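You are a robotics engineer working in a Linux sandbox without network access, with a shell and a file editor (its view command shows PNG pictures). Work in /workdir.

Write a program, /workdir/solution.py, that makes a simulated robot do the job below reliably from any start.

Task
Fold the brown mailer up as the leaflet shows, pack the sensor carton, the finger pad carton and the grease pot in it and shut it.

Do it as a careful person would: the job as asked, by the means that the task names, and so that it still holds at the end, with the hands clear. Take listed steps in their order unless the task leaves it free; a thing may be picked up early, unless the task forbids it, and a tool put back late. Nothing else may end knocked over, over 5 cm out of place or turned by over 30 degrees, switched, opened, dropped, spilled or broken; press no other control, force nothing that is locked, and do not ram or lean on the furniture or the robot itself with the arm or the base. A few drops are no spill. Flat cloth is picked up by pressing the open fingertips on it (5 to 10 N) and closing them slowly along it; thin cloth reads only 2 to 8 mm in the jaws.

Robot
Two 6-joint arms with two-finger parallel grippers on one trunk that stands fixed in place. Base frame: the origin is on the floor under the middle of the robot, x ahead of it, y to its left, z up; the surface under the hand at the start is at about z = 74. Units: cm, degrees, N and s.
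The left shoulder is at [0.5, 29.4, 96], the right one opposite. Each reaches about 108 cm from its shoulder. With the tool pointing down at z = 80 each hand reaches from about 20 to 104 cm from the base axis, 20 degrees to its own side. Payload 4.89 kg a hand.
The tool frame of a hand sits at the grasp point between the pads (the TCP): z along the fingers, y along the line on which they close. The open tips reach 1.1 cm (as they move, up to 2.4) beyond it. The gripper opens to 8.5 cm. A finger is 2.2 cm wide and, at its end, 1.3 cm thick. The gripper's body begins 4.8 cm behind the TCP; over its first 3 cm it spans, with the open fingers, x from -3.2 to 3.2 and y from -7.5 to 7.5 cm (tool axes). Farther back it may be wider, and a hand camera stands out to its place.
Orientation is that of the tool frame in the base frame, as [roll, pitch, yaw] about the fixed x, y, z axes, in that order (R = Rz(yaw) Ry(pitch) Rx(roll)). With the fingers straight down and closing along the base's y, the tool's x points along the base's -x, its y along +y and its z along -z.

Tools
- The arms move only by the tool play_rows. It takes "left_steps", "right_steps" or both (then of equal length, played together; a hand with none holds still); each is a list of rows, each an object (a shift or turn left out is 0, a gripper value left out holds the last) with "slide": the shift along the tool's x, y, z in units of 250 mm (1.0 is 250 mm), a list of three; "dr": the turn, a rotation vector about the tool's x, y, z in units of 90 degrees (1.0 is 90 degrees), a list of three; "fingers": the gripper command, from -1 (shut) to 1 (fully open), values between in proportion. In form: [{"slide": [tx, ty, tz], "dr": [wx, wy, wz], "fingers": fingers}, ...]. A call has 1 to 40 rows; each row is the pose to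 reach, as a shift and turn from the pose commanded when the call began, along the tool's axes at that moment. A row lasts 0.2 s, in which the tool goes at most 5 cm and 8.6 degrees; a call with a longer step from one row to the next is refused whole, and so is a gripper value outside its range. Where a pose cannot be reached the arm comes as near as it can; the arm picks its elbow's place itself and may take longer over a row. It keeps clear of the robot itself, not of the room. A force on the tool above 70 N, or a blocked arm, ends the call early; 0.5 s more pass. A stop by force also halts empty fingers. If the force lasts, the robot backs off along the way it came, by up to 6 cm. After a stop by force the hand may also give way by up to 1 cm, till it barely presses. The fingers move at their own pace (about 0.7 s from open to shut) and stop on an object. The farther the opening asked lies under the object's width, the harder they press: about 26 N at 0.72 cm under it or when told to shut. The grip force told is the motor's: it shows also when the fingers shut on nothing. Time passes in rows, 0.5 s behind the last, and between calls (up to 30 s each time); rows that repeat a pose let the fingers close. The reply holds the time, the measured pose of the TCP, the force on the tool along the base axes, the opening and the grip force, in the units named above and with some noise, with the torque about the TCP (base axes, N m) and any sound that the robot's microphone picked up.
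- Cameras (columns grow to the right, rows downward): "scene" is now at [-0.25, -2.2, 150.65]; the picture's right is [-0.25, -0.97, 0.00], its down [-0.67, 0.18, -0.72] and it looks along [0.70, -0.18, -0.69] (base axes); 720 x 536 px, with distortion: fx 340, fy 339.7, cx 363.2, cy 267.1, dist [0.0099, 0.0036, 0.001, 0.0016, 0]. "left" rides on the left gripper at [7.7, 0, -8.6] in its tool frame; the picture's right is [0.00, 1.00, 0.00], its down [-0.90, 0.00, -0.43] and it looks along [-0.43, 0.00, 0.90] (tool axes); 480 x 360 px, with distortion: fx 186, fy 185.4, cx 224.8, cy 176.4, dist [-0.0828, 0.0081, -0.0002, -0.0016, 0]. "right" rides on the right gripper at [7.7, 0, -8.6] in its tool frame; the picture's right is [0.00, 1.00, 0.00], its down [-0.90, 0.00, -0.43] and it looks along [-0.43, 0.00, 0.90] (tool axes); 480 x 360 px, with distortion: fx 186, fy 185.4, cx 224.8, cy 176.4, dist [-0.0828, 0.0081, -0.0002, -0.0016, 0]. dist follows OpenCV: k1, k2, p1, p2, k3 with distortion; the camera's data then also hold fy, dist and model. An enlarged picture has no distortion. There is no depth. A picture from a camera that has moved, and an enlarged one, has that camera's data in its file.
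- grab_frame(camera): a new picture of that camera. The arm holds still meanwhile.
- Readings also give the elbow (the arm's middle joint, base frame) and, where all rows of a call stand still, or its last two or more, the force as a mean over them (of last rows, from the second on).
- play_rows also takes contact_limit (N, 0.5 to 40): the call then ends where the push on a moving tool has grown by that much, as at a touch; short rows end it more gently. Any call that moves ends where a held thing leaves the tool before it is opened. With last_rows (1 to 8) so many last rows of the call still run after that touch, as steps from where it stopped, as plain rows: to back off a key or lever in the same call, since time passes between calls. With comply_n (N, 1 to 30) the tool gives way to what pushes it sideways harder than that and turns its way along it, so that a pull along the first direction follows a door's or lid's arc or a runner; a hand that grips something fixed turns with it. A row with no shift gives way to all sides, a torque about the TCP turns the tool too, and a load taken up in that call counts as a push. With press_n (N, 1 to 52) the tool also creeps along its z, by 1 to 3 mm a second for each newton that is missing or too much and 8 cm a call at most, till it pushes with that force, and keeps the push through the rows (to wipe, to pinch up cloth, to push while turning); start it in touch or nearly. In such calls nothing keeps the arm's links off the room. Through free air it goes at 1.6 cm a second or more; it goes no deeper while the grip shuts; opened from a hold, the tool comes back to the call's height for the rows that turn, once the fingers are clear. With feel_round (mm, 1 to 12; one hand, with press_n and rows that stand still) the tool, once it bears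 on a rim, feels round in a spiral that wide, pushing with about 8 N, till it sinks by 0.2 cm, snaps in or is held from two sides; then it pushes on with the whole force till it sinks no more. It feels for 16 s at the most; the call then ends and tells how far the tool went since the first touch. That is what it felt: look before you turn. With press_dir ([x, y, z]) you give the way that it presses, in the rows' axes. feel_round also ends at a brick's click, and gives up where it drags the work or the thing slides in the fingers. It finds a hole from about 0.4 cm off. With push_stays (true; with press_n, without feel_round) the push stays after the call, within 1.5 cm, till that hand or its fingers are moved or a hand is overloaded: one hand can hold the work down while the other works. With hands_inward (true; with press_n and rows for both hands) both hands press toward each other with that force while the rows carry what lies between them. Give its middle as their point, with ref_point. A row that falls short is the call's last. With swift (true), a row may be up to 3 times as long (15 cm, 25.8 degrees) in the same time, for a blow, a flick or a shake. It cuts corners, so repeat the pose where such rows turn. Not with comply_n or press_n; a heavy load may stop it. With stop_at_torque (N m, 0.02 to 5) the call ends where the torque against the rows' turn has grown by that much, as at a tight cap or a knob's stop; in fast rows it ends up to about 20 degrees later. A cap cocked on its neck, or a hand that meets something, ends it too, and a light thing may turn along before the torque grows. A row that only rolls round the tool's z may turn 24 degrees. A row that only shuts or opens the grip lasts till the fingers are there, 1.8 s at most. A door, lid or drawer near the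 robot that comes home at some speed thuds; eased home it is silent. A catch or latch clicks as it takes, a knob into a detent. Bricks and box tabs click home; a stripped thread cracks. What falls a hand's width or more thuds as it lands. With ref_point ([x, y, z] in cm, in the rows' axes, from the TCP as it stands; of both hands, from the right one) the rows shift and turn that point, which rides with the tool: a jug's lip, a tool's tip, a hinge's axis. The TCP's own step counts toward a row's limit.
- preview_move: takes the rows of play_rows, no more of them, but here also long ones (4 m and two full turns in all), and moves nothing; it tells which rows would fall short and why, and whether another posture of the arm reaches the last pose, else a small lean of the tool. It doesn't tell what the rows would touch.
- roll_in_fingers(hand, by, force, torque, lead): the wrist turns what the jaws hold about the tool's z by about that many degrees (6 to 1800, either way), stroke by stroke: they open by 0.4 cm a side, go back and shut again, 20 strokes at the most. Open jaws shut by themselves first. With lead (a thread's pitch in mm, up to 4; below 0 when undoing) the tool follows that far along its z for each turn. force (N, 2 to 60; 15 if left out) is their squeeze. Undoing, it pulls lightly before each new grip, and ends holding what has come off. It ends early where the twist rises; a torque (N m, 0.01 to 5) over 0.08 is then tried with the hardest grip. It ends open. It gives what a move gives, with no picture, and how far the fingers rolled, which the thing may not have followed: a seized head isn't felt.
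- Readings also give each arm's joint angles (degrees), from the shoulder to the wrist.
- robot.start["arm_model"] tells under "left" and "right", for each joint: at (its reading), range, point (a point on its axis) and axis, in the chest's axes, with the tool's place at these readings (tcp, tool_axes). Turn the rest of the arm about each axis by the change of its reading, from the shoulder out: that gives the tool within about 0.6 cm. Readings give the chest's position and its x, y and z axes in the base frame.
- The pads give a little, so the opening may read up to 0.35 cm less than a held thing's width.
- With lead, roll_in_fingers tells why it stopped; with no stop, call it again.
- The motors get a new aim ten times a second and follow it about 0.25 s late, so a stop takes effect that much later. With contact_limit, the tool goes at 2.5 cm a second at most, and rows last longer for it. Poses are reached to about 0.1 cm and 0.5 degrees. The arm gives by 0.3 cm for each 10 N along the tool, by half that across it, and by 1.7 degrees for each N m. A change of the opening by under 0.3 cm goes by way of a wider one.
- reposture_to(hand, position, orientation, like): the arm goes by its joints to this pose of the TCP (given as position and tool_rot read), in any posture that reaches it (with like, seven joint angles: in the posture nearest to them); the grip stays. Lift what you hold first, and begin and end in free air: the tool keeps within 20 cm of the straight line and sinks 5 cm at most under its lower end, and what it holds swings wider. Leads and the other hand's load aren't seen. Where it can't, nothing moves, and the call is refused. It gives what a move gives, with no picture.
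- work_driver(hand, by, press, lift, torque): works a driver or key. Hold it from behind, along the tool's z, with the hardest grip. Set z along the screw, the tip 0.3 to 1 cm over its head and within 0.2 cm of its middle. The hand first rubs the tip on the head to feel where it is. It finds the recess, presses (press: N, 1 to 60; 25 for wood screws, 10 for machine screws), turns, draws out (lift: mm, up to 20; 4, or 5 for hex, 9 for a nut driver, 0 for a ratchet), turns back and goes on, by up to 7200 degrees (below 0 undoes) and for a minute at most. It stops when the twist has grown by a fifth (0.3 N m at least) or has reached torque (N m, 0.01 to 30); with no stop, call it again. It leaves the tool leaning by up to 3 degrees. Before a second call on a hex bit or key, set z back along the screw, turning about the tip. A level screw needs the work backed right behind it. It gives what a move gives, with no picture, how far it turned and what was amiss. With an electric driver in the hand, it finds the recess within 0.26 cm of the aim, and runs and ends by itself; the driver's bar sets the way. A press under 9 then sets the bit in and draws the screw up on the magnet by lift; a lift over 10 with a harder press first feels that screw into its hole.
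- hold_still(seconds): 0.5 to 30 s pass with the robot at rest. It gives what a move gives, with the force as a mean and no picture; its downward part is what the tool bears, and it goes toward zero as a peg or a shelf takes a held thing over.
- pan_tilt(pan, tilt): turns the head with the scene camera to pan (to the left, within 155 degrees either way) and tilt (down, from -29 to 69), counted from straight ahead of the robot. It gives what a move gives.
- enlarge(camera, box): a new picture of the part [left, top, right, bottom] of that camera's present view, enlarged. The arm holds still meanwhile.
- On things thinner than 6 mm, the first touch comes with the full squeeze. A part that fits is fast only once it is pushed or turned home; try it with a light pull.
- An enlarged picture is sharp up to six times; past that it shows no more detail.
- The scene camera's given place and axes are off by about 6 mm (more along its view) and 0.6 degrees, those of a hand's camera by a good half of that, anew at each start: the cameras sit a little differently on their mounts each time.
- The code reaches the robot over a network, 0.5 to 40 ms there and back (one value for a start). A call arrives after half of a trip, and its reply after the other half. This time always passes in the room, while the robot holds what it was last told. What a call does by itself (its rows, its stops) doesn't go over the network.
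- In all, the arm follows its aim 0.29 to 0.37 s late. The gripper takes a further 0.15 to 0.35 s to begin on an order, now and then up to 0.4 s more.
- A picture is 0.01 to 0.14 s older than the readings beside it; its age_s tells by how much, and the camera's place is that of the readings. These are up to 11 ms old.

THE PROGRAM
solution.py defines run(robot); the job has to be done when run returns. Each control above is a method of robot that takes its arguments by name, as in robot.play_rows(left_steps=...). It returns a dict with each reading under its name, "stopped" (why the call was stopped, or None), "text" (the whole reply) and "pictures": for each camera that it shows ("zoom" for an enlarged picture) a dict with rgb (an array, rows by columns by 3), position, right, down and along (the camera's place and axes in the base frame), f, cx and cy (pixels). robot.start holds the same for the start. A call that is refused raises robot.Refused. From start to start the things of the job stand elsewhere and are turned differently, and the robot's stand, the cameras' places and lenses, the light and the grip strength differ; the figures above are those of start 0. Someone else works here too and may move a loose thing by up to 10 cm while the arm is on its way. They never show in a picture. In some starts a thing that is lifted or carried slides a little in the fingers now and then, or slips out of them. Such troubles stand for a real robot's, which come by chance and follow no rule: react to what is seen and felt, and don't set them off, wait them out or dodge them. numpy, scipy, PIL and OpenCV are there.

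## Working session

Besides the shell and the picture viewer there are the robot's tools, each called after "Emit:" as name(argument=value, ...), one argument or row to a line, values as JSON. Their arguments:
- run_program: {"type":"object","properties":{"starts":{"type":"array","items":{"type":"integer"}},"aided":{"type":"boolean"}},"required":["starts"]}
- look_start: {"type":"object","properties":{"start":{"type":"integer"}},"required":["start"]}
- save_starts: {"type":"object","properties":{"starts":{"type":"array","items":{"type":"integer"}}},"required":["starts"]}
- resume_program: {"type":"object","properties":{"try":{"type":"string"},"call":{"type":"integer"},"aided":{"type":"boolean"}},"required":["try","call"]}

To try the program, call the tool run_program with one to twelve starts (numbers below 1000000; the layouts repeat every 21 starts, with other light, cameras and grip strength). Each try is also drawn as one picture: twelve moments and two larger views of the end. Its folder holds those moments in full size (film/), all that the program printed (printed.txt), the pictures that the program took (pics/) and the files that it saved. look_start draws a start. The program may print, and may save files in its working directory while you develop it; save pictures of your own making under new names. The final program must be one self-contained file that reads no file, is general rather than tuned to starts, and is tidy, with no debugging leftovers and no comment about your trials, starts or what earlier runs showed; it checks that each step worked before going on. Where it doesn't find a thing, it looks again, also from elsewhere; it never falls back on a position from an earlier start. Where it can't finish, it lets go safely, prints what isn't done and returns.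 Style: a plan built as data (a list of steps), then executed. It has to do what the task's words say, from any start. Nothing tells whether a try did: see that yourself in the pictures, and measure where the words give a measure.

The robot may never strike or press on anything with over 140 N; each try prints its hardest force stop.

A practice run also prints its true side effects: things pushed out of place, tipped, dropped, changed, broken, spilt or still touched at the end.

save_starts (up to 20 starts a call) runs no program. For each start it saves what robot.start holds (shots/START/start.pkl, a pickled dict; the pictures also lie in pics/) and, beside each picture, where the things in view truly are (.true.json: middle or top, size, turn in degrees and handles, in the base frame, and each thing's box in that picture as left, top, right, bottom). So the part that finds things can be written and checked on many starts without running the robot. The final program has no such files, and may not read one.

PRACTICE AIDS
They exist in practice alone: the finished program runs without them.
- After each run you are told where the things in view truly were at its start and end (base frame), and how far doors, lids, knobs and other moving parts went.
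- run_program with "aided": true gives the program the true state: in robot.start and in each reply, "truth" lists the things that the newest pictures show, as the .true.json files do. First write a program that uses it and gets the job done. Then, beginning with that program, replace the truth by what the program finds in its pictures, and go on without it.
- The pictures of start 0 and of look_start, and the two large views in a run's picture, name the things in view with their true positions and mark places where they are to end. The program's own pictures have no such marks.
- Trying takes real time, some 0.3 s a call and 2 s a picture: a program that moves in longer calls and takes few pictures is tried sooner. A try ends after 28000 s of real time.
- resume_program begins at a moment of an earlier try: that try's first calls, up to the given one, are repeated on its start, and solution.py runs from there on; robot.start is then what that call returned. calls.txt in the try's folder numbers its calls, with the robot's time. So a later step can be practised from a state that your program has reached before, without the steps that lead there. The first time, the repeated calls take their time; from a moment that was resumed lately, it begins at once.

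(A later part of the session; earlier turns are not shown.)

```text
truly, at the start (base frame, cm): brown mailer middle [79.1, -15.7, 74.1], turned -148.0 degrees; sensor carton middle [98.4, -2.7, 75.1], turned -44.0 degrees; brown mailer inside top [79.3, -16.1, 74.2], turned -148.0 degrees; finger pad carton middle [104.3, -12.3, 75.0], turned -82.0 degrees; grease pot middle [59.4, -43.9, 75.2], turned -5.0 degrees; brown mailer right inner wall middle [64.4, -24.9, 74.1], turned to -0.0 degrees (shut 90.0, open 0.0); brown mailer right back ear middle [73.7, -28.0, 74.1], turned to 0.0 degrees (shut 90.0, open 0.0); brown mailer right lid wing middle [78.6, -34.2, 74.1], turned to 0.0 degrees (shut 90.0, open 0.0); brown mailer right wall top middle [66.7, -23.4, 74.1], turned to -0.0 degrees (shut 90.0, open 0.0); brown mailer right outer wall middle [69.1, -21.9, 74.1], turned to -0.0 degrees (shut 90.0, open 0.0); brown mailer right front ear middle [65.7, -15.2, 74.1], turned to -0.0 degrees (shut 90.0, open 0.0); brown mailer lid middle [87.2, -28.7, 74.1], turned to -0.0 degrees (shut 90.0, open 0.0); brown mailer back wall middle [83.2, -22.3, 74.1], turned to -0.0 degrees (shut 90.0, open 0.0); brown mailer tuck flap middle [91.0, -34.9, 74.1], turned to -0.0 degrees (shut 90.0, open 0.0); brown mailer front wall middle [75.0, -9.2, 74.1], turned to 0.0 degrees (shut 90.0, open 0.0); brown mailer left front ear middle [84.5, -3.5, 74.1], turned to -0.0 degrees (shut 90.0, open 0.0)
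truly, at the end (base frame, cm): brown mailer middle [64.4, -27.0, 74.1], turned -103.0 degrees; brown mailer right wall top middle [62.5, -35.6, 79.3], turned to 89.0 degrees (shut 90.0, open 0.0); brown mailer right lid wing middle [62.5, -35.0, 77.3], turned to 88.8 degrees (shut 90.0, open 0.0); brown mailer right outer wall middle [62.4, -35.9, 76.7], turned to 89.5 degrees (shut 90.0, open 0.0); brown mailer right inner wall middle [62.5, -35.4, 76.8], turned to 90.2 degrees (shut 90.0, open 0.0); brown mailer lid middle [64.4, -27.0, 79.2], turned to 89.8 degrees (shut 90.0, open 0.0); brown mailer tuck flap middle [59.6, -25.9, 76.8], turned to 89.7 degrees (shut 90.0, open 0.0); brown mailer front wall middle [59.4, -25.8, 76.7], turned to 88.6 degrees (shut 90.0, open 0.0); shallow arm cover middle [73.5, 52.3, 76.3], turned -135.0 degrees; brown mailer back wall middle [69.4, -28.1, 76.7], turned to 91.5 degrees (shut 90.0, open 0.0); brown mailer left wall top middle [66.4, -18.3, 79.3], turned to 88.8 degrees (shut 90.0, open 0.0)
truly, parts that move: brown mailer right inner wall turns from 90 (shut) to 0 (open) degrees: -0 at the start, -46.6 to 105.9 on the way, 90.2 at the end; brown mailer right back ear turns from 90 (shut) to 0 (open) degrees: 0 at the start, -21 to 149.9 on the way, 89.5 at the end; brown mailer right lid wing turns from 90 (shut) to 0 (open) degrees: 0 at the start, 0 to 149.2 on the way, 88.8 at the end; brown mailer right wall top turns from 90 (shut) to 0 (open) degrees: -0 at the start, -0 to 112.4 on the way, 89 at the end; brown mailer right outer wall turns from 90 (shut) to 0 (open) degrees: -0 at the start, -0.2 to 90.3 on the way, 89.5 at the end; brown mailer right front ear turns from 90 (shut) to 0 (open) degrees: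 -0 at the start, -61.5 to 158.2 on the way, 89.4 at the end; brown mailer lid turns from 90 (shut) to 0 (open) degrees: -0 at the start, -62.2 to 89.9 on the way, 89.8 at the end; brown mailer back wall turns from 90 (shut) to 0 (open) degrees: -0 at the start, -0 to 153.3 on the way, 91.5 at the end
Trying to raise the back wall: the back wall is not seen where it should stand.
The mailer is folded, packed and shut.

start 296: the program ran to its end; ended at 1146 s after 441 calls; force stops 0; side effects: none; picture: runs/060_start296/film.png
truly, at the start (base frame, cm): brown mailer middle [55.7, 56.0, 74.1], turned -136.0 degrees; sensor carton middle [47.3, 74.8, 75.1], turned 6.0 degrees; brown mailer inside top [55.9, 55.7, 74.2], turned -136.0 degrees; finger pad carton middle [59.7, 80.1, 75.0], turned 99.0 degrees; grease pot middle [47.0, 13.1, 75.2], turned -55.0 degrees; brown mailer left front ear middle [58.5, 69.1, 74.1], turned to -0.0 degrees (shut 90.0, open 0.0); brown mailer front wall middle [50.4, 61.6, 74.1], turned to 0.0 degrees (shut 90.0, open 0.0)
truly, at the end (base frame, cm): brown mailer middle [50.9, 25.6, 74.1], turned -74.0 degrees; sensor carton middle [52.6, 20.7, 75.3], turned -74.0 degrees; grease pot middle [51.2, 26.1, 75.4], turned -5.0 degrees; brown mailer left wall top middle [48.4, 34.2, 79.3], turned to 95.0 degrees (shut 90.0, open 0.0); brown mailer left lid wing middle [48.4, 33.5, 77.2], turned to 90.3 degrees (shut 90.0, open 0.0); brown mailer left outer wall middle [48.3, 34.4, 76.7], turned to 89.5 degrees (shut 90.0, open 0.0); brown mailer left inner wall middle [48.5, 33.9, 76.7], turned to 84.2 degrees (shut 90.0, open 0.0); brown mailer left front ear middle [45.6, 33.3, 76.6], turned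 to 89.4 degrees (shut 90.0, open 0.0); brown mailer lid middle [50.9, 25.6, 79.2], turned to 90.2 degrees (shut 90.0, open 0.0); brown mailer back wall middle [55.7, 27.1, 76.7], turned to 91.5 degrees (shut 90.0, open 0.0); brown mailer tuck flap middle [46.1, 24.3, 76.7], turned to 89.4 degrees (shut 90.0, open 0.0); brown mailer front wall middle [45.9, 24.2, 76.7], turned to 89.0 degrees (shut 90.0, open 0.0); brown mailer right wall top middle [53.4, 17.1, 79.3], turned to 89.5 degrees (shut 90.0, open 0.0); brown mailer right lid wing middle [53.1, 17.7, 77.2], turned to 88.8 degrees (shut 90.0, open 0.0); brown mailer right inner wall middle [53.3, 17.4, 76.8], turned to 89.7 degrees (shut 90.0, open 0.0); brown mailer right outer wall middle [53.4, 16.9, 76.7], turned to 89.5 degrees (shut 90.0, open 0.0)
truly, parts that move: brown mailer left front ear turns from 90 (shut) to 0 (open) degrees: -0 at the start, -55.6 to 155.5 on the way, 89.4 at the end; brown mailer front wall turns from 90 (shut) to 0 (open) degrees: 0 at the start, 0 to 156.5 on the way, 89 at the end; brown mailer right outer wall turns from 90 (shut) to 0 (open) degrees: -0 at the start, -0.3 to 90.1 on the way, 89.5 at the end; brown mailer right wall top turns from 90 (shut) to 0 (open) degrees: -0 at the start, -0 to 106.8 on the way, 89.5 at the end; brown mailer right front ear turns from 90 (shut) to 0 (open) degrees: -0 at the start, -55.6 to 158.7 on the way, 89.4 at the end; brown mailer right inner wall turns from 90 (shut) to 0 (open) degrees: -0 at the start, -46.5 to 105.5 on the way, 89.7 at the end; brown mailer right back ear turns from 90 (shut) to 0 (open) degrees: 0 at the start, -66.9 to 152.8 on the way, 89.5 at the end; brown mailer back wall turns from 90 (shut) to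 0 (open) degrees: -0 at the start, -0 to 159.6 on the way, 91.5 at the end
The mailer is folded, packed and shut.

start 297: the program ran to its end; ended at 1206 s after 488 calls; force stops 0; side effects: none; picture: runs/060_start297/film.png
truly, at the start (base frame, cm): brown mailer middle [81.5, -19.0, 74.1], turned 43.0 degrees; sensor carton middle [86.6, 11.0, 75.1], turned 0.0 degrees; brown mailer inside top [81.2, -18.7, 74.2], turned 43.0 degrees; finger pad carton middle [91.8, 2.5, 75.0], turned -129.0 degrees; grease pot middle [47.0, -21.2, 75.2], turned 103.0 degrees; brown mailer left inner wall middle [68.9, -30.8, 74.1], turned to -0.0 degrees (shut 90.0, open 0.0); brown mailer left wall top middle [70.9, -28.9, 74.1], turned to -0.0 degrees (shut 90.0, open 0.0); brown mailer left back ear middle [68.2, -21.0, 74.1], turned to 0.0 degrees (shut 90.0, open 0.0); brown mailer left outer wall middle [72.9, -27.0, 74.1], turned to -0.0 degrees (shut 90.0, open 0.0); brown mailer left lid wing middle [63.5, -14.7, 74.1], turned to 0.0 degrees (shut 90.0, open 0.0); brown mailer tuck flap middle [66.0, -2.5, 74.1], turned to -0.0 degrees (shut 90.0, open 0.0); brown mailer left front ear middle [78.6, -32.0, 74.1], turned to -0.0 degrees (shut 90.0, open 0.0); brown mailer right lid wing middle [78.3, -0.7, 74.1], turned to 0.0 degrees (shut 90.0, open 0.0); brown mailer back wall middle [76.2, -13.3, 74.1], turned to -0.0 degrees (shut 90.0, open 0.0); brown mailer lid middle [71.0, -7.8, 74.1], turned to -0.0 degrees (shut 90.0, open 0.0)
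truly, at the end (base frame, cm): brown mailer middle [61.0, -20.7, 74.1], turned -101.0 degrees; brown mailer right wall top middle [59.3, -29.4, 79.3], turned to 88.9 degrees (shut 90.0, open 0.0); brown mailer right lid wing middle [59.3, -28.8, 77.4], turned to 88.7 degrees (shut 90.0, open 0.0); brown mailer right outer wall middle [59.3, -29.6, 76.7], turned to 89.5 degrees (shut 90.0, open 0.0); brown mailer right inner wall middle [59.4, -29.1, 76.8], turned to 90.3 degrees (shut 90.0, open 0.0); shallow arm cover middle [70.0, 62.9, 76.3], turned -135.0 degrees; brown mailer lid middle [61.0, -20.7, 79.3], turned to 88.6 degrees (shut 90.0, open 0.0); brown mailer tuck flap middle [56.2, -19.7, 77.0], turned to 90.9 degrees (shut 90.0, open 0.0); brown mailer front wall middle [56.0, -19.7, 76.7], turned to 89.0 degrees (shut 90.0, open 0.0); brown mailer back wall middle [66.0, -21.6, 76.7], turned to 91.5 degrees (shut 90.0, open 0.0)
truly, parts that move: brown mailer left inner wall turns from 90 (shut) to 0 (open) degrees: -0 at the start, -35.1 to 105.3 on the way, 90.2 at the end; brown mailer left wall top turns from 90 (shut) to 0 (open) degrees: -0 at the start, -0 to 91.1 on the way, 89 at the end; brown mailer left back ear turns from 90 (shut) to 0 (open) degrees: 0 at the start, -72.1 to 156.3 on the way, 89.5 at the end; brown mailer left outer wall turns from 90 (shut) to 0 (open) degrees: -0 at the start, -0.3 to 90.4 on the way, 89.5 at the end; brown mailer left lid wing turns from 90 (shut) to 0 (open) degrees: 0 at the start, 0 to 151.2 on the way, 89.3 at the end; brown mailer tuck flap turns from 90 (shut) to 0 (open) degrees: -0 at the start, -2.2 to 138.9 on the way, 90.9 at the end; brown mailer left front ear turns from 90 (shut) to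 0 (open) degrees: -0 at the start, -66.4 to 160.2 on the way, 89.4 at the end; brown mailer right lid wing turns from 90 (shut) to 0 (open) degrees: 0 at the start, 0 to 144.7 on the way, 88.7 at the end
The mailer is folded, packed and shut.

start 298: the program ran to its end; ended at 1174 s after 478 calls; force stops 0; side effects: none; picture: runs/060_start298/film.png
truly, at the start (base frame, cm): brown mailer middle [80.6, -10.5, 74.1], turned 150.0 degrees; sensor carton middle [88.0, 6.4, 75.1], turned 83.0 degrees; brown mailer inside top [80.4, -10.8, 74.2], turned 150.0 degrees; finger pad carton middle [105.9, 10.9, 75.0], turned -135.0 degrees; grease pot middle [69.5, -39.4, 75.2], turned 157.0 degrees; brown mailer right inner wall middle [65.6, -2.0, 74.1], turned to -0.0 degrees (shut 90.0, open 0.0); brown mailer right wall top middle [68.0, -3.3, 74.1], turned to -0.0 degrees (shut 90.0, open 0.0); brown mailer right front ear middle [74.7, 1.5, 74.1], turned to -0.0 degrees (shut 90.0, open 0.0); brown mailer right outer wall middle [70.4, -4.7, 74.1], turned to -0.0 degrees (shut 90.0, open 0.0); brown mailer tuck flap middle [69.5, -30.1, 74.1], turned to -0.0 degrees (shut 90.0, open 0.0); brown mailer right back ear middle [67.3, -11.6, 74.1], turned to 0.0 degrees (shut 90.0, open 0.0); brown mailer lid middle [73.1, -23.8, 74.1], turned to -0.0 degrees (shut 90.0, open 0.0); brown mailer right lid wing middle [64.1, -18.9, 74.1], turned to 0.0 degrees (shut 90.0, open 0.0); brown mailer left lid wing middle [81.8, -28.9, 74.1], turned to 0.0 degrees (shut 90.0, open 0.0); brown mailer front wall middle [84.4, -3.8, 74.1], turned to 0.0 degrees (shut 90.0, open 0.0); brown mailer back wall middle [76.8, -17.2, 74.1], turned to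 -0.0 degrees (shut 90.0, open 0.0)
truly, at the end (base frame, cm): brown mailer middle [61.4, -18.9, 74.1], turned -101.0 degrees; brown mailer right wall top middle [59.8, -27.6, 79.3], turned to 89.7 degrees (shut 90.0, open 0.0); brown mailer right lid wing middle [59.7, -27.0, 77.5], turned to 89.3 degrees (shut 90.0, open 0.0); brown mailer right outer wall middle [59.7, -27.8, 76.7], turned to 89.5 degrees (shut 90.0, open 0.0); brown mailer right inner wall middle [59.8, -27.3, 76.8], turned to 89.5 degrees (shut 90.0, open 0.0); brown mailer lid middle [61.4, -18.9, 79.4], turned to 87.1 degrees (shut 90.0, open 0.0); brown mailer tuck flap middle [56.5, -18.0, 77.3], turned to 92.4 degrees (shut 90.0, open 0.0); brown mailer front wall middle [56.4, -17.9, 76.7], turned to 89.1 degrees (shut 90.0, open 0.0)
truly, parts that move: brown mailer right inner wall turns from 90 (shut) to 0 (open) degrees: -0 at the start, -46 to 105.1 on the way, 89.5 at the end; brown mailer right wall top turns from 90 (shut) to 0 (open) degrees: -0 at the start, -0 to 110.2 on the way, 89.7 at the end; brown mailer right front ear turns from 90 (shut) to 0 (open) degrees: -0 at the start, -40.1 to 156.7 on the way, 89.4 at the end; brown mailer right outer wall turns from 90 (shut) to 0 (open) degrees: -0 at the start, -0.3 to 90.2 on the way, 89.5 at the end; brown mailer tuck flap turns from 90 (shut) to 0 (open) degrees: -0 at the start, -2.9 to 137.8 on the way, 92.4 at the end; brown mailer right back ear turns from 90 (shut) to 0 (open) degrees: 0 at the start, -29.9 to 150.4 on the way, 89.5 at the end; brown mailer lid turns from 90 (shut) to 0 (open) degrees: -0 at the start, -67 to 87.3 on the way, 87.1 at the end; brown mailer right lid wing turns from 90 (shut) to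 0 (open) degrees: 0 at the start, 0 to 150.9 on the way, 89.3 at the end
The mailer is folded, packed and shut.

start 299: the program ran to its end; ended at 1273 s after 521 calls; force stops 0; side effects: none; picture: runs/060_start299/film.png
truly, at the start (base frame, cm): brown mailer middle [71.0, -1.5, 74.1], turned -127.0 degrees; sensor carton middle [86.0, 23.7, 75.1], turned -8.0 degrees; brown mailer inside top [71.3, -1.7, 74.2], turned -127.0 degrees; finger pad carton middle [95.9, 13.8, 75.0], turned 74.0 degrees; grease pot middle [49.4, -12.4, 75.2], turned -27.0 degrees; brown mailer right inner wall middle [60.7, -15.4, 74.1], turned to -0.0 degrees (shut 90.0, open 0.0); brown mailer right wall top middle [62.3, -13.1, 74.1], turned to -0.0 degrees (shut 90.0, open 0.0); brown mailer right front ear middle [58.3, -5.9, 74.1], turned to -0.0 degrees (shut 90.0, open 0.0); brown mailer right outer wall middle [64.0, -10.9, 74.1], turned to -0.0 degrees (shut 90.0, open 0.0); brown mailer right back ear middle [70.4, -14.8, 74.1], turned to 0.0 degrees (shut 90.0, open 0.0); brown mailer left front ear middle [71.5, 11.9, 74.1], turned to -0.0 degrees (shut 90.0, open 0.0); brown mailer front wall middle [64.8, 3.1, 74.1], turned to 0.0 degrees (shut 90.0, open 0.0); brown mailer right lid wing middle [77.3, -18.8, 74.1], turned to 0.0 degrees (shut 90.0, open 0.0); brown mailer back wall middle [77.1, -6.1, 74.1], turned to -0.0 degrees (shut 90.0, open 0.0); brown mailer left wall top middle [79.6, 10.2, 74.1], turned to -0.0 degrees (shut 90.0, open 0.0); brown mailer left inner wall middle [81.2, 12.4, 74.1], turned to -0.0 degrees (shut 90.0, open 0.0)
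truly, at the end (base frame, cm): brown mailer middle [61.4, -10.9, 74.1], turned -107.0 degrees; shallow arm cover middle [66.5, 66.5, 76.3], turned -135.0 degrees; brown mailer right wall top middle [58.8, -19.4, 79.3], turned to 90.0 degrees (shut 90.0, open 0.0); masking tape middle [74.5, -62.7, 75.2], turned -135.0 degrees; brown mailer right outer wall middle [58.8, -19.6, 76.7], turned to 89.5 degrees (shut 90.0, open 0.0); brown mailer right front ear middle [55.9, -18.5, 76.6], turned to 89.5 degrees (shut 90.0, open 0.0); brown mailer right lid wing middle [58.9, -18.8, 77.2], turned to 88.8 degrees (shut 90.0, open 0.0); brown mailer right inner wall middle [58.9, -19.1, 76.8], turned to 89.2 degrees (shut 90.0, open 0.0)
truly, parts that move: brown mailer right inner wall turns from 90 (shut) to 0 (open) degrees: -0 at the start, -41.4 to 104.4 on the way, 89.2 at the end; brown mailer right wall top turns from 90 (shut) to 0 (open) degrees: -0 at the start, -0 to 106 on the way, 90 at the end; brown mailer right front ear turns from 90 (shut) to 0 (open) degrees: -0 at the start, -67.9 to 157.7 on the way, 89.5 at the end; brown mailer right outer wall turns from 90 (shut) to 0 (open) degrees: -0 at the start, -0.3 to 90.5 on the way, 89.5 at the end; brown mailer right back ear turns from 90 (shut) to 0 (open) degrees: 0 at the start, -40.4 to 147.2 on the way, 89.5 at the end; brown mailer left front ear turns from 90 (shut) to 0 (open) degrees: -0 at the start, -68.1 to 164 on the way, 89.4 at the end; brown mailer front wall turns from 90 (shut) to 0 (open) degrees: 0 at the start, 0 to 160 on the way, 87.5 at the end; brown mailer right lid wing turns from 90 (shut) to 0 (open) degrees: 0 at the start, 0 to 149.5 on the way, 88.8 at the end
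Trying to pack the finger pad carton at the left end: the finger pad carton does not slide.
The mailer is folded, packed and shut.

start 300: the program ran to its end; ended at 1172 s after 461 calls; force stops 0; side effects: none; picture: runs/060_start300/film.png
truly, at the start (base frame, cm): brown mailer middle [72.5, -5.3, 74.1], turned 172.0 degrees; sensor carton middle [95.1, 15.4, 75.1], turned 89.0 degrees; brown mailer inside top [72.4, -5.7, 74.2], turned 172.0 degrees; finger pad carton middle [99.5, -0.2, 75.0], turned 82.0 degrees; grease pot middle [52.8, -28.8, 75.2], turned 169.0 degrees; brown mailer right lid wing middle [60.3, -19.2, 74.1], turned to 0.0 degrees (shut 90.0, open 0.0); brown mailer right back ear middle [60.5, -11.3, 74.1], turned to 0.0 degrees (shut 90.0, open 0.0); brown mailer right front ear middle [62.6, 3.7, 74.1], turned to -0.0 degrees (shut 90.0, open 0.0); brown mailer tuck flap middle [69.4, -27.7, 74.1], turned to -0.0 degrees (shut 90.0, open 0.0); brown mailer lid middle [70.4, -20.5, 74.1], turned to -0.0 degrees (shut 90.0, open 0.0); brown mailer right inner wall middle [55.4, -2.9, 74.1], turned to -0.0 degrees (shut 90.0, open 0.0); brown mailer right wall top middle [58.1, -3.3, 74.1], turned to -0.0 degrees (shut 90.0, open 0.0); brown mailer right outer wall middle [60.9, -3.7, 74.1], turned to -0.0 degrees (shut 90.0, open 0.0); brown mailer back wall middle [71.4, -13.0, 74.1], turned to -0.0 degrees (shut 90.0, open 0.0); brown mailer front wall middle [73.5, 2.3, 74.1], turned to 0.0 degrees (shut 90.0, open 0.0); brown mailer left lid wing middle [80.4, -22.0, 74.1], turned to 0.0 degrees (shut 90.0, open 0.0)
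truly, at the end (base frame, cm): brown mailer middle [63.4, -14.9, 74.1], turned -101.0 degrees; brown mailer right wall top middle [61.7, -23.6, 79.3], turned to 92.1 degrees (shut 90.0, open 0.0); shallow arm cover middle [70.0, 62.9, 76.3], turned -135.0 degrees; brown mailer right outer wall middle [61.6, -23.8, 76.7], turned to 89.5 degrees (shut 90.0, open 0.0); brown mailer right lid wing middle [61.6, -23.0, 77.3], turned to 88.8 degrees (shut 90.0, open 0.0); brown mailer right inner wall middle [61.7, -23.3, 76.8], turned to 87.1 degrees (shut 90.0, open 0.0)
truly, parts that move: brown mailer right lid wing turns from 90 (shut) to 0 (open) degrees: 0 at the start, 0 to 148.4 on the way, 88.8 at the end; brown mailer right back ear turns from 90 (shut) to 0 (open) degrees: 0 at the start, -41.5 to 157 on the way, 89.5 at the end; brown mailer right front ear turns from 90 (shut) to 0 (open) degrees: -0 at the start, -62.9 to 152.4 on the way, 89.4 at the end; brown mailer tuck flap turns from 90 (shut) to 0 (open) degrees: -0 at the start, -1.5 to 138.1 on the way, 89.5 at the end; brown mailer lid turns from 90 (shut) to 0 (open) degrees: -0 at the start, -73.3 to 90.3 on the way, 90 at the end; brown mailer right inner wall turns from 90 (shut) to 0 (open) degrees: -0 at the start, -30.6 to 105.6 on the way, 87.1 at the end; brown mailer right wall top turns from 90 (shut) to 0 (open) degrees: -0 at the start, -0 to 99.7 on the way, 92.1 at the end; brown mailer right outer wall turns from 90 (shut) to 0 (open) degrees: -0 at the start, -0.3 to 90 on the way, 89.5 at the end
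The mailer is folded, packed and shut.

start 301: the program ran to its end; ended at 1273 s after 514 calls; force stops 0; side effects: none; picture: runs/060_start301/film.png
truly, at the start (base frame, cm): brown mailer middle [67.8, -19.6, 74.1], turned 39.0 degrees; sensor carton middle [88.9, 19.5, 75.1], turned 142.0 degrees; brown mailer inside top [67.6, -19.3, 74.2], turned 39.0 degrees; finger pad carton middle [101.7, 0.3, 75.0], turned -11.0 degrees; grease pot middle [49.0, -34.5, 75.2], turned -168.0 degrees; brown mailer left inner wall middle [54.5, -30.6, 74.1], turned to -0.0 degrees (shut 90.0, open 0.0); brown mailer left wall top middle [56.6, -28.8, 74.1], turned to -0.0 degrees (shut 90.0, open 0.0); brown mailer left front ear middle [64.1, -32.4, 74.1], turned to -0.0 degrees (shut 90.0, open 0.0); brown mailer left outer wall middle [58.8, -27.0, 74.1], turned to -0.0 degrees (shut 90.0, open 0.0); brown mailer left back ear middle [54.5, -20.8, 74.1], turned to 0.0 degrees (shut 90.0, open 0.0); brown mailer tuck flap middle [53.6, -2.1, 74.1], turned to -0.0 degrees (shut 90.0, open 0.0); brown mailer front wall middle [72.7, -25.5, 74.1], turned to 0.0 degrees (shut 90.0, open 0.0); brown mailer right lid wing middle [65.9, -1.2, 74.1], turned to 0.0 degrees (shut 90.0, open 0.0); brown mailer left lid wing middle [50.2, -14.1, 74.1], turned to 0.0 degrees (shut 90.0, open 0.0); brown mailer lid middle [58.2, -7.8, 74.1], turned to -0.0 degrees (shut 90.0, open 0.0); brown mailer back wall middle [63.0, -13.6, 74.1], turned to -0.0 degrees (shut 90.0, open 0.0)
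truly, at the end (base frame, cm): brown mailer middle [61.7, -19.2, 74.1], turned -102.0 degrees; brown mailer right wall top middle [59.8, -27.8, 79.3], turned to 94.1 degrees (shut 90.0, open 0.0); brown mailer right outer wall middle [59.8, -28.1, 76.7], turned to 89.5 degrees (shut 90.0, open 0.0); brown mailer right lid wing middle [59.9, -27.2, 77.2], turned to 89.2 degrees (shut 90.0, open 0.0); brown mailer right inner wall middle [59.9, -27.6, 76.7], turned to 85.0 degrees (shut 90.0, open 0.0); shallow arm cover middle [70.0, 62.9, 76.3], turned -135.0 degrees; brown mailer lid middle [61.6, -19.1, 79.1], turned to 90.4 degrees (shut 90.0, open 0.0); brown mailer front wall middle [56.6, -18.1, 76.7], turned to 88.2 degrees (shut 90.0, open 0.0); brown mailer tuck flap middle [56.8, -18.1, 76.7], turned to 89.1 degrees (shut 90.0, open 0.0)
truly, parts that move: brown mailer left inner wall turns from 90 (shut) to 0 (open) degrees: -0 at the start, -55.3 to 102.8 on the way, 89.1 at the end; brown mailer left wall top turns from 90 (shut) to 0 (open) degrees: -0 at the start, -0 to 113.4 on the way, 90.2 at the end; brown mailer left front ear turns from 90 (shut) to 0 (open) degrees: -0 at the start, -55.7 to 163 on the way, 89.4 at the end; brown mailer left outer wall turns from 90 (shut) to 0 (open) degrees: -0 at the start, -0.3 to 90.4 on the way, 89.5 at the end; brown mailer left back ear turns from 90 (shut) to 0 (open) degrees: 0 at the start, -73.3 to 149.8 on the way, 89.5 at the end; brown mailer tuck flap turns from 90 (shut) to 0 (open) degrees: -0 at the start, -1.5 to 138.1 on the way, 89.1 at the end; brown mailer front wall turns from 90 (shut) to 0 (open) degrees: 0 at the start, 0 to 156.5 on the way, 88.2 at the end; brown mailer right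 lid wing turns from 90 (shut) to 0 (open) degrees: 0 at the start, 0 to 150.8 on the way, 89.2 at the end
The sensor carton has slipped from the fingers.
The mailer is folded, packed and shut.

start 305: the program ran to its end; ended at 1156 s after 451 calls; force stops 0; side effects: none; picture: runs/060_start305/film.png
truly, at the start (base frame, cm): brown mailer middle [60.6, 52.3, 74.1], turned 95.0 degrees; sensor carton middle [54.8, 79.3, 75.1], turned 178.0 degrees; brown mailer inside top [60.2, 52.2, 74.2], turned 95.0 degrees; finger pad carton middle [44.0, 76.5, 75.0], turned -173.0 degrees; grease pot middle [56.7, 16.8, 75.2], turned 169.0 degrees; brown mailer tuck flap middle [38.1, 50.5, 74.1], turned to -0.0 degrees (shut 90.0, open 0.0); brown mailer lid middle [45.4, 51.0, 74.1], turned to -0.0 degrees (shut 90.0, open 0.0); brown mailer left lid wing middle [46.1, 40.9, 74.1], turned to 0.0 degrees (shut 90.0, open 0.0); brown mailer right lid wing middle [44.4, 61.2, 74.1], turned to 0.0 degrees (shut 90.0, open 0.0); brown mailer back wall middle [53.0, 51.7, 74.1], turned to -0.0 degrees (shut 90.0, open 0.0); brown mailer left back ear middle [54.0, 40.7, 74.1], turned to 0.0 degrees (shut 90.0, open 0.0); brown mailer right back ear middle [52.2, 62.7, 74.1], turned to 0.0 degrees (shut 90.0, open 0.0); brown mailer left inner wall middle [62.0, 35.0, 74.1], turned to -0.0 degrees (shut 90.0, open 0.0)
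truly, at the end (base frame, cm): brown mailer middle [46.6, 27.1, 74.1], turned -76.0 degrees; sensor carton middle [48.3, 22.0, 75.3], turned 104.0 degrees; grease pot middle [46.8, 27.2, 75.4], turned -152.0 degrees; brown mailer left wall top middle [44.4, 35.7, 79.3], turned to 88.8 degrees (shut 90.0, open 0.0); brown mailer left lid wing middle [44.5, 35.1, 77.2], turned to 88.9 degrees (shut 90.0, open 0.0); brown mailer left outer wall middle [44.4, 35.9, 76.7], turned to 89.5 degrees (shut 90.0, open 0.0); brown mailer left inner wall middle [44.5, 35.4, 76.8], turned to 90.3 degrees (shut 90.0, open 0.0); brown mailer left front ear middle [41.6, 35.0, 76.6], turned to 89.4 degrees (shut 90.0, open 0.0); brown mailer lid middle [46.6, 27.1, 79.1], turned to 90.3 degrees (shut 90.0, open 0.0); brown mailer back wall middle [51.5, 28.3, 76.7], turned to 91.5 degrees (shut 90.0, open 0.0); brown mailer tuck flap middle [41.8, 25.9, 76.7], turned to 89.2 degrees (shut 90.0, open 0.0); brown mailer front wall middle [41.6, 25.9, 76.7], turned to 89.0 degrees (shut 90.0, open 0.0); brown mailer right wall top middle [48.7, 18.5, 79.3], turned to 89.0 degrees (shut 90.0, open 0.0); brown mailer right lid wing middle [48.5, 19.0, 77.2], turned to 88.8 degrees (shut 90.0, open 0.0); brown mailer right inner wall middle [48.7, 18.8, 76.8], turned to 90.2 degrees (shut 90.0, open 0.0); brown mailer right outer wall middle [48.8, 18.3, 76.7], turned to 89.5 degrees (shut 90.0, open 0.0)
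truly, parts that move: brown mailer tuck flap turns from 90 (shut) to 0 (open) degrees: -0 at the start, -2.3 to 138.5 on the way, 89.2 at the end; brown mailer lid turns from 90 (shut) to 0 (open) degrees: -0 at the start, -72.4 to 90.6 on the way, 90.3 at the end; brown mailer left lid wing turns from 90 (shut) to 0 (open) degrees: 0 at the start, 0 to 150.3 on the way, 88.9 at the end; brown mailer right lid wing turns from 90 (shut) to 0 (open) degrees: 0 at the start, 0 to 149 on the way, 88.8 at the end; brown mailer back wall turns from 90 (shut) to 0 (open) degrees: -0 at the start, -0 to 161.8 on the way, 91.5 at the end; brown mailer left back ear turns from 90 (shut) to 0 (open) degrees: 0 at the start, -41.5 to 152.9 on the way, 89.5 at the end; brown mailer right back ear turns from 90 (shut) to 0 (open) degrees: 0 at the start, -74.1 to 149.7 on the way, 89.5 at the end; brown mailer left inner wall turns from 90 (shut) to 0 (open) degrees: -0 at the start, -27.7 to 102.2 on the way, 90.3 at the end
The mailer is folded, packed and shut.

start 308: the program ran to its end; ended at 1125 s after 442 calls; force stops 0; side effects: none; picture: runs/060_start308/film.png
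truly, at the start (base frame, cm): brown mailer middle [50.6, 44.7, 74.1], turned -107.0 degrees; sensor carton middle [64.1, 62.1, 75.1], turned 71.0 degrees; brown mailer inside top [50.9, 44.6, 74.2], turned -107.0 degrees; finger pad carton middle [40.8, 73.7, 75.0], turned 44.0 degrees; grease pot middle [60.9, 19.1, 75.2], turned 0.0 degrees; brown mailer right inner wall middle [45.5, 28.2, 74.1], turned to -0.0 degrees (shut 90.0, open 0.0); brown mailer right wall top middle [46.3, 30.8, 74.1], turned to -0.0 degrees (shut 90.0, open 0.0); brown mailer front wall middle [43.2, 47.0, 74.1], turned to 0.0 degrees (shut 90.0, open 0.0); brown mailer left front ear middle [46.6, 57.5, 74.1], turned to -0.0 degrees (shut 90.0, open 0.0); brown mailer right back ear middle [54.5, 32.0, 74.1], turned to 0.0 degrees (shut 90.0, open 0.0); brown mailer right outer wall middle [47.1, 33.5, 74.1], turned to -0.0 degrees (shut 90.0, open 0.0); brown mailer left outer wall middle [54.0, 55.9, 74.1], turned to 0.0 degrees (shut 90.0, open 0.0); brown mailer right lid wing middle [62.4, 30.5, 74.1], turned to 0.0 degrees (shut 90.0, open 0.0); brown mailer left wall top middle [54.8, 58.6, 74.1], turned to -0.0 degrees (shut 90.0, open 0.0); brown mailer right front ear middle [40.1, 36.4, 74.1], turned to -0.0 degrees (shut 90.0, open 0.0); brown mailer left inner wall middle [55.6, 61.3, 74.1], turned to -0.0 degrees (shut 90.0, open 0.0)
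truly, at the end (base frame, cm): brown mailer middle [47.8, 33.6, 74.1], turned -65.0 degrees; brown mailer left wall top middle [44.0, 41.6, 79.3], turned to 95.9 degrees (shut 90.0, open 0.0); brown mailer left lid wing middle [44.2, 41.1, 77.2], turned to 88.8 degrees (shut 90.0, open 0.0); brown mailer left outer wall middle [43.9, 41.8, 76.7], turned to 89.5 degrees (shut 90.0, open 0.0); brown mailer left inner wall middle [44.1, 41.4, 76.7], turned to 83.2 degrees (shut 90.0, open 0.0); brown mailer lid middle [47.8, 33.6, 79.1], turned to 90.8 degrees (shut 90.0, open 0.0); brown mailer back wall middle [52.3, 35.7, 76.7], turned to 91.5 degrees (shut 90.0, open 0.0); brown mailer tuck flap middle [43.3, 31.5, 76.6], turned to 88.7 degrees (shut 90.0, open 0.0); brown mailer front wall middle [43.1, 31.4, 76.7], turned to 89.0 degrees (shut 90.0, open 0.0); brown mailer right wall top middle [51.6, 25.6, 79.3], turned to 94.1 degrees (shut 90.0, open 0.0); brown mailer right lid wing middle [51.2, 26.0, 77.2], turned to 88.8 degrees (shut 90.0, open 0.0); brown mailer right inner wall middle [51.4, 25.8, 76.7], turned to 85.1 degrees (shut 90.0, open 0.0); brown mailer right outer wall middle [51.7, 25.3, 76.7], turned to 89.5 degrees (shut 90.0, open 0.0); mailer leaflet middle [84.5, 36.4, 87.3], turned -99.0 degrees
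truly, parts that move: brown mailer right inner wall turns from 90 (shut) to 0 (open) degrees: -0 at the start, -38.6 to 103.9 on the way, 85.1 at the end; brown mailer right wall top turns from 90 (shut) to 0 (open) degrees: -0 at the start, -0 to 99.9 on the way, 94.1 at the end; brown mailer front wall turns from 90 (shut) to 0 (open) degrees: 0 at the start, 0 to 158.3 on the way, 89 at the end; brown mailer left front ear turns from 90 (shut) to 0 (open) degrees: -0 at the start, -62.1 to 161 on the way, 89.4 at the end; brown mailer right back ear turns from 90 (shut) to 0 (open) degrees: 0 at the start, -76.4 to 149 on the way, 89.5 at the end; brown mailer right outer wall turns from 90 (shut) to 0 (open) degrees: -0 at the start, -0.2 to 90.2 on the way, 89.5 at the end; brown mailer left outer wall turns from 90 (shut) to 0 (open) degrees: 0 at the start, -0.2 to 90 on the way, 89.5 at the end; brown mailer right lid wing turns from 90 (shut) to 0 (open) degrees: 0 at the start, 0 to 149.6 on the way, 88.8 at the end
The mailer is folded, packed and shut.
```

```bash
cd /workdir; grep -E 'TROUBLE|JUMP|SLIP|UNSAFE|out of reach|set free' runs/060_*/log.txt | cut -c1-200; echo; ./sec 060_start298 13 17; echo; ./sec 060_start298 18 99; echo; ./sec 060_start297 18 99; echo; ./sec 060_start299 14 15
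```

```text
runs/060_start292/log.txt:#9 JUMP grease pot [50.5, -30.8, 75.2] [47.2, -25.1, 75.2] [ 47.  50. 104.] [ 51. -31.  80.]
runs/060_start292/log.txt:#10 JUMP grease pot [47.2, -25.1, 75.2] [46.2, -23.3, 75.2] [ 47.  50. 104.] [ 51. -31.  77.]
runs/060_start294/log.txt:TROUBLE the back wall is not seen where it should stand ['expect:1318']
runs/060_start294/log.txt:#313 JUMP sensor carton [86.9, 10.5, 75.1] [80.3, 4.7, 75.1] [87. 10. 80.] [ 47. -50. 104.]
runs/060_start295/log.txt:TROUBLE the back wall is not seen where it should stand ['expect:1318']
runs/060_start297/log.txt:#304 JUMP finger pad carton [90.8, 21.3, 75.0] [96.8, 22.0, 75.0] [90. 21. 80.] [ 47. -50. 104.]
runs/060_start299/log.txt:#9 JUMP grease pot [49.4, -12.4, 75.2] [47.7, -19.1, 75.2] [ 48.  50. 104.] [ 49. -13.  80.]
runs/060_start299/log.txt:TROUBLE the finger pad carton does not slide ['pack:1816', 'drag:1852']
runs/060_start299/log.txt:#425 JUMP finger pad carton [64.1, -6.3, 75.2] [65.7, -7.6, 75.2] [63. -7. 79.] [ 55. -20.  81.]
runs/060_start301/log.txt:SLIP sensor carton
runs/060_start301/log.txt:#327 JUMP finger pad carton [85.9, 8.0, 75.0] [91.2, 2.4, 75.0] [86.  8. 80.] [ 47. -50. 105.]
runs/060_start301/log.txt:#328 JUMP finger pad carton [91.2, 2.4, 75.0] [92.3, 1.3, 75.0] [86.  8. 77.] [ 47. -50. 105.]

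279 at [-31. 19.4]|#282 sight s left 0.94 (87.9 6.6 82.8) e[-0.14 0.18 -0]|285 gripped 4.02 TF=20|287 set down 4.02 0.00 s(2.4 0.7 1.3 -1)|#290 sight s left 0.92 (62.0 -21.5 77.5) e[0.09 0.11 0]|290 at [2.3 0.7]|292 found 0.95 e[0.01 0.14 -0.2]|#294 sight s right 0.94 (62.0 -21.4 77.0) e[0.05 0.20 -0]|294 drag [2.2 0.8] to [6.1 0.4]|298 held 0.94 0.29 lF[-0 -2 21]|304 dragged s(6.1 0.4 1.3 -1)|#306 sight s right 0.93 (60.8 -25.1 77.1) e[-0.06 0.06 0]|306 drag [6.1 0.5] to [6.1 0.4]|308 at [-42.1 19.9] lF[1 1 0]|#311 sight f left 0.96 (89.8 18.2 46.4) e[0.06 0.21 0]|314 gripped 3.58|316 set down 3.58 -0.04 f(-2.5 0.5 1.2 0)|#319 sight f left 0.92 (62.7 -16.4 77.8) e[-0.04 0.09 -0]|319 at [-2.8 0.4] e[-0.32 0.10 0.1]|321 found 0.95 e[0.01 0.16 -0.4]|#323 sight f left 0.98 (62.7 -16.4 78.4) e[-0.04 0.07 0]|323 drag [-2.5 0.5] to [-6.3 0.4]|327 held 0.94 0.18 rF[-0 2 22] f(-2.3 0.4 1.5 0)|333 dragged f(-6.1 0.3 1.2 -0)|#335 sight f left 0.89 (63.3 -12.6 78.2) e[0.09 0.25 0]|335 drag [-6.3 0.4] to [-6.3 0.4]|337 at [28.7 15. ] rF[-0 1 1]|#340 sight g right 0.98 (70.5 -50.1 -5.2) e[-0.07 0.18 0]|343 gripped 3.93|345 set down 3.93 0.00 g(-0.2 0.6 1.4 81)|#348 sight g right 0.91 (62.3 -18.6 0.2) e[0.02 0.10 0]|348 at [-0.3 0.6]|350 found 0.95 e[0.01 0.15 -0.2]|#352 sight g right 0.92 (62.3 -18.6 -1.5) e[0.02 0.12 0]|#353 sight s right 0.94 (60.8 -24.8 77.8) e[-0.01 0.08 -0]|353 lies [6.1 0.5]|#354 sight f right 0.90 (63.2 -12.5 77.5) e[0.04 0.40 -1]|354 lies [-6.5 0.4]|#355 sight g right 0.93 (62.3 -18.6 2.7) e[0.01 0.12 0]|355 lies [-0.3 0.7]|#358 sight s right 0.93 (60.8 -24.8 77.6) e[-0.02 0.07 -0]|358 drag [6.1 0.5] to [5.1 0.5]|362 held 0.95 0.30 lF[1 -1 22]|368 dragged s(5.3 0.4 1.3 -1)|#370 sight s right 0.97 (61.0 -24.0 77.5) e[0.00 0.14 0]|370 drag [5.2 0.5] to [5.1 0.5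]|#374 sight f left 0.93 (63.2 -12.7 77.1) e[0.01 0.20 -1]|374 drag [-6.3 0.4] to [-5.3 0.4] lF[0 0 1]|378 held 0.95 0.20 rF[-1 1 22]|384 dragged rF[1 -2 22] f(-5.3 0.3 1.2 -0)|#386 sight f left 0.94 (63.1 -13.6 77.8) e[0.01 0.14 -0]|386 drag [-5.4 0.5] to [-5.3 0.4]|

438 held 0.82 0.19 lF[0 -1 22]|440 shutting L=28|441 shutting L=46|442 shutting|443 shutting TF=71|444 shutting TF=84|445 shutting TF=102|446 shutting TF=118|447 shutting rF[1 -2 4] L=56|448 shutting rF[1 1 1] L=63|449 shutting L=70 TF=115|450 shutting TF=98|451 shutting L=77|452 shutting L=83 TF=94|453 shutting L=87 TF=91|458 found 1.00 lF[-0 1 -0] e[-0.05 0.17 0.1]| covers -1 192 204 211 223 244 259 276 297 316 334 346 350 350 lines 4.3 6.5|465 held 0.94 0.25 lF[1 -2 21] BW=92|466 ready lF[-2 -1 22]|467 squared rF[1 -2 0] FW=89|469 off|472 found 1.00 lF[1 0 -0] e[-0.04 0.16 -0.1]| covers -1 182 198 207 218 228 241 259 279 299 318 335 350 351 lines 3.4 6.4|478 end|

448 held 0.90 0.46 lF[-0 -3 23]|450 shutting lF[-2 1 21] L=33|451 shutting L=48|452 shutting|453 shutting TF=69|454 shutting TF=86|455 shutting TF=101|456 shutting TF=117|457 shutting rF[0 -2 2] L=56|458 shutting L=65 RLW=88|459 shutting rF[-0 1 0] L=70|460 shutting L=73 TF=99|461 shutting L=78|462 shutting L=84 TF=94|463 shutting L=89 TF=90|468 found 1.00 lF[0 -0 1] e[-0.31 0.01 -0.2]| covers -1 106 138 170 200 232 255 277 299 319 336 347 352 352 lines 3.8 5.7|475 held 1.00 0.42 lF[0 -0 21] BW=92|476 ready|477 squared|479 off|482 found 1.00 lF[0 0 0] e[-0.24 0.02 -0.2]| covers -1 109 136 169 199 222 244 265 285 305 324 340 349 349 lines 2.9 5.5|488 end|

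300 at [-28.9 20.8] lF[0 1 -0]|#303 sight f left 0.57 (87.4 13.0 73.2) e[-0.45 -0.12 0]|306 gripped 3.59|308 set down 3.59 0.00 f(-2.0 0.4 1.3 0)|#311 sight f left 0.80 (62.0 -8.5 77.7) e[-0.31 -0.07 1]|311 at [-2.2 0.4]|313 found 0.85 e[-0.28 0.38 -0.3]|#315 sight f left 0.92 (61.5 -8.3 75.0) e[-0.80 0.10 -2]|315 drag [-2.2 -0.1] to [-6.3 0.4]|319 held 1.00 0.26 rF[1 -2 22]|325 dragged f(-6.1 0.8 1.2 0)|#327 sight f left 0.67 (63.6 -4.4 76.0) e[-0.14 0.18 -1]|327 drag [-6.5 1.1] to [-6.3 0.4]|329 held 1.00 0.31|335 dragged f(-5.9 0.2 1.2 0)|#337 sight f left 0.53 (60.4 -3.1 167.4) e[-2.68 1.54 -90]|337 drag [-7.1 -2.3] to [-6.3 0.4]|339 held 1.00 0.32 rF[-0 -0 21]|345 dragged LIW=83 LWT=97 ROW=90 e[0.19 1.19 -5.7]|#347 sight f left 0.62 (61.9 -3.7 162.9) e[-2.37 1.68 -89]|347 drag [-6.8 -0.7] to [-6.3 0.4]|349 held 1.00 1.18|355 dragged|#357 sight f left 0.55 (64.1 -5.2 80.7) e[-0.33 0.22 10]|357 drag [-5.8 1.7] to [-6.3 0.4]|TROUBLE the finger pad carton does not slide ['pack:1816', 'drag:1852']|357 failed|362 found 0.88 rF[0 0 0] e[-0.29 0.31 -0.5]|363 found 0.89 e[-0.28 0.31 -0.4]|364 at [-6.3 0.3]|366 found 0.89 e[-0.26 0.34 -0.6]|#368 sight f left 0.84 (64.1 -5.2 77.3) e[-0.30 0.21 6]|368 drag [-6.3 0.3] to [-6.3 0.4]|
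```

```bash
cd /workdir && ./sec 060_start294 4 5; echo; ./sec 060_start295 4 5; echo; ./sec 060_start292 4 5
```

```text
90 held 1.00 0.24 lF[-1 -3 42]| feel -0.01/1 -0.02/0 -0.02/3 -0.00/0| bite 8.0|97 42 -0.19 9.3 rF[5 9 4] TF=40|100 50 rF[-0 4 2] L=4|105 pinched rF[1 -1 0] ro0.18 L=0 TF=89|106 upright rF[-5 1 -2] BW=84 L=7 TF=-2|107 opened rF[0 1 0] BW=80 TF=26|109 pinched rF[3 0 2] ro0.21 BW=36 L=78 TF=-24|111 over rF[1 -0 1] BW=42 L=110 TF=-62|119 found 0.60 86 -36 lF[-1 1 -0] e[-0.15 -0.10 -0.1]| ex back wall 40 2.0/4.3|TROUBLE the back wall is not seen where it should stand ['expect:1318']|119 failed|124 found 0.60 BW=31 L=64 TF=-8 e[-0.14 -0.10 -0.1]| lid 1055/0.71 1046/0.68 1058/0.70 1092/0.90 1028/0.59|125 found 0.90 23 71 e[-0.14 -0.11 -0.0]|131 held 0.77 0.28 lF[-1 -4 42]|134 pinched rF[-4 0 -0] ro0.23|135 upright L=62 TF=-1|136 opened rF[-1 0 0]|138 pinched ro0.22 L=59|139 unbuckled rF[-5 2 -2] BW=84 FW=3 L=4|141 over rF[2 1 5] lF[-0 -2 44] BW=157 LBE=-56 L=-67|148 found 0.83 96 -43 rF[-0 -0 -0] lF[-0 0 0] LBE=-30 e[-0.10 -0.10 0.2]| ex back wall 90 4.5/1.9| ex lid -45 3.5/2.8|

74 held 1.00 0.06 lF[-1 -5 42]| feel 0.05/-0 -0.02/1 0.03/-0| bite 9.4|80 42 -0.07 7.0 rF[3 8 2] TF=42|83 50 rF[-0 4 2] L=5|88 pinched ro0.19 L=-0 TF=90|89 upright rF[-3 1 1] BW=84 L=9 TF=-3|90 opened rF[1 1 -0] TF=14|92 pinched rF[0 1 4] ro0.27 BW=64 L=40 TF=-13|94 over rF[-4 0 2] BW=55 L=88 TF=-54|101 found 0.63 81 -42 rF[0 0 -0] lF[0 -0 1] e[0.06 0.16 -0.1]| ex back wall 60 3.4/5.6|TROUBLE the back wall is not seen where it should stand ['expect:1318']|101 failed|105 found 0.64 BW=36 L=50 TF=-8 e[0.07 0.14 -0.1]| lid 1118/0.73 1119/0.72 1078/0.63 1135/0.84 1118/0.70|106 found 0.84 28 58 e[0.07 0.13 -0.1]|112 held 0.76 0.05 lF[-0 -2 42]|115 pinched ro0.20|116 upright L=55 TF=-1|117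 opened L=51|119 pinched ro0.21 TF=2|120 unbuckled rF[-0 3 -2] BW=83 FW=4 L=4 TF=-2|122 over rF[1 2 4] BW=153 FW=1 LBE=-43 L=-62|129 found 0.80 92 -41 rF[-0 -0 -0] lF[-1 -0 0] RBE=-21 e[0.06 0.11 0.3]| ex back wall 90 5.5/1.7| ex lid -40 4.3/3.1|

85 held 1.00 0.04 lF[1 -5 41]| feel 0.02/0 0.01/-0 0.01/0 0.10/1| bite 10.0|92 42 -0.14 7.5 rF[4 7 3] lF[-2 -6 42] TF=40|95 50 rF[0 4 1] L=5 TF=43 e[0.14 -0.03 -0.7]|100 pinched rF[-1 -0 1] lF[-0 -4 41] ro0.24 L=-0 TF=90|101 upright BW=84 L=9 TF=-3|102 opened TF=2|104 pinched ro0.19 BW=88 L=3 TF=-1|106 over rF[-3 -0 6] BW=162 LBE=-73 L=-72|113 found 0.98 94 -38 rF[0 -0 0] lF[1 -0 -0] RBE=-41 e[0.12 0.09 -0.1]| ex back wall 95 7.0/1.5| ex lid -50 4.9/3.7|
```

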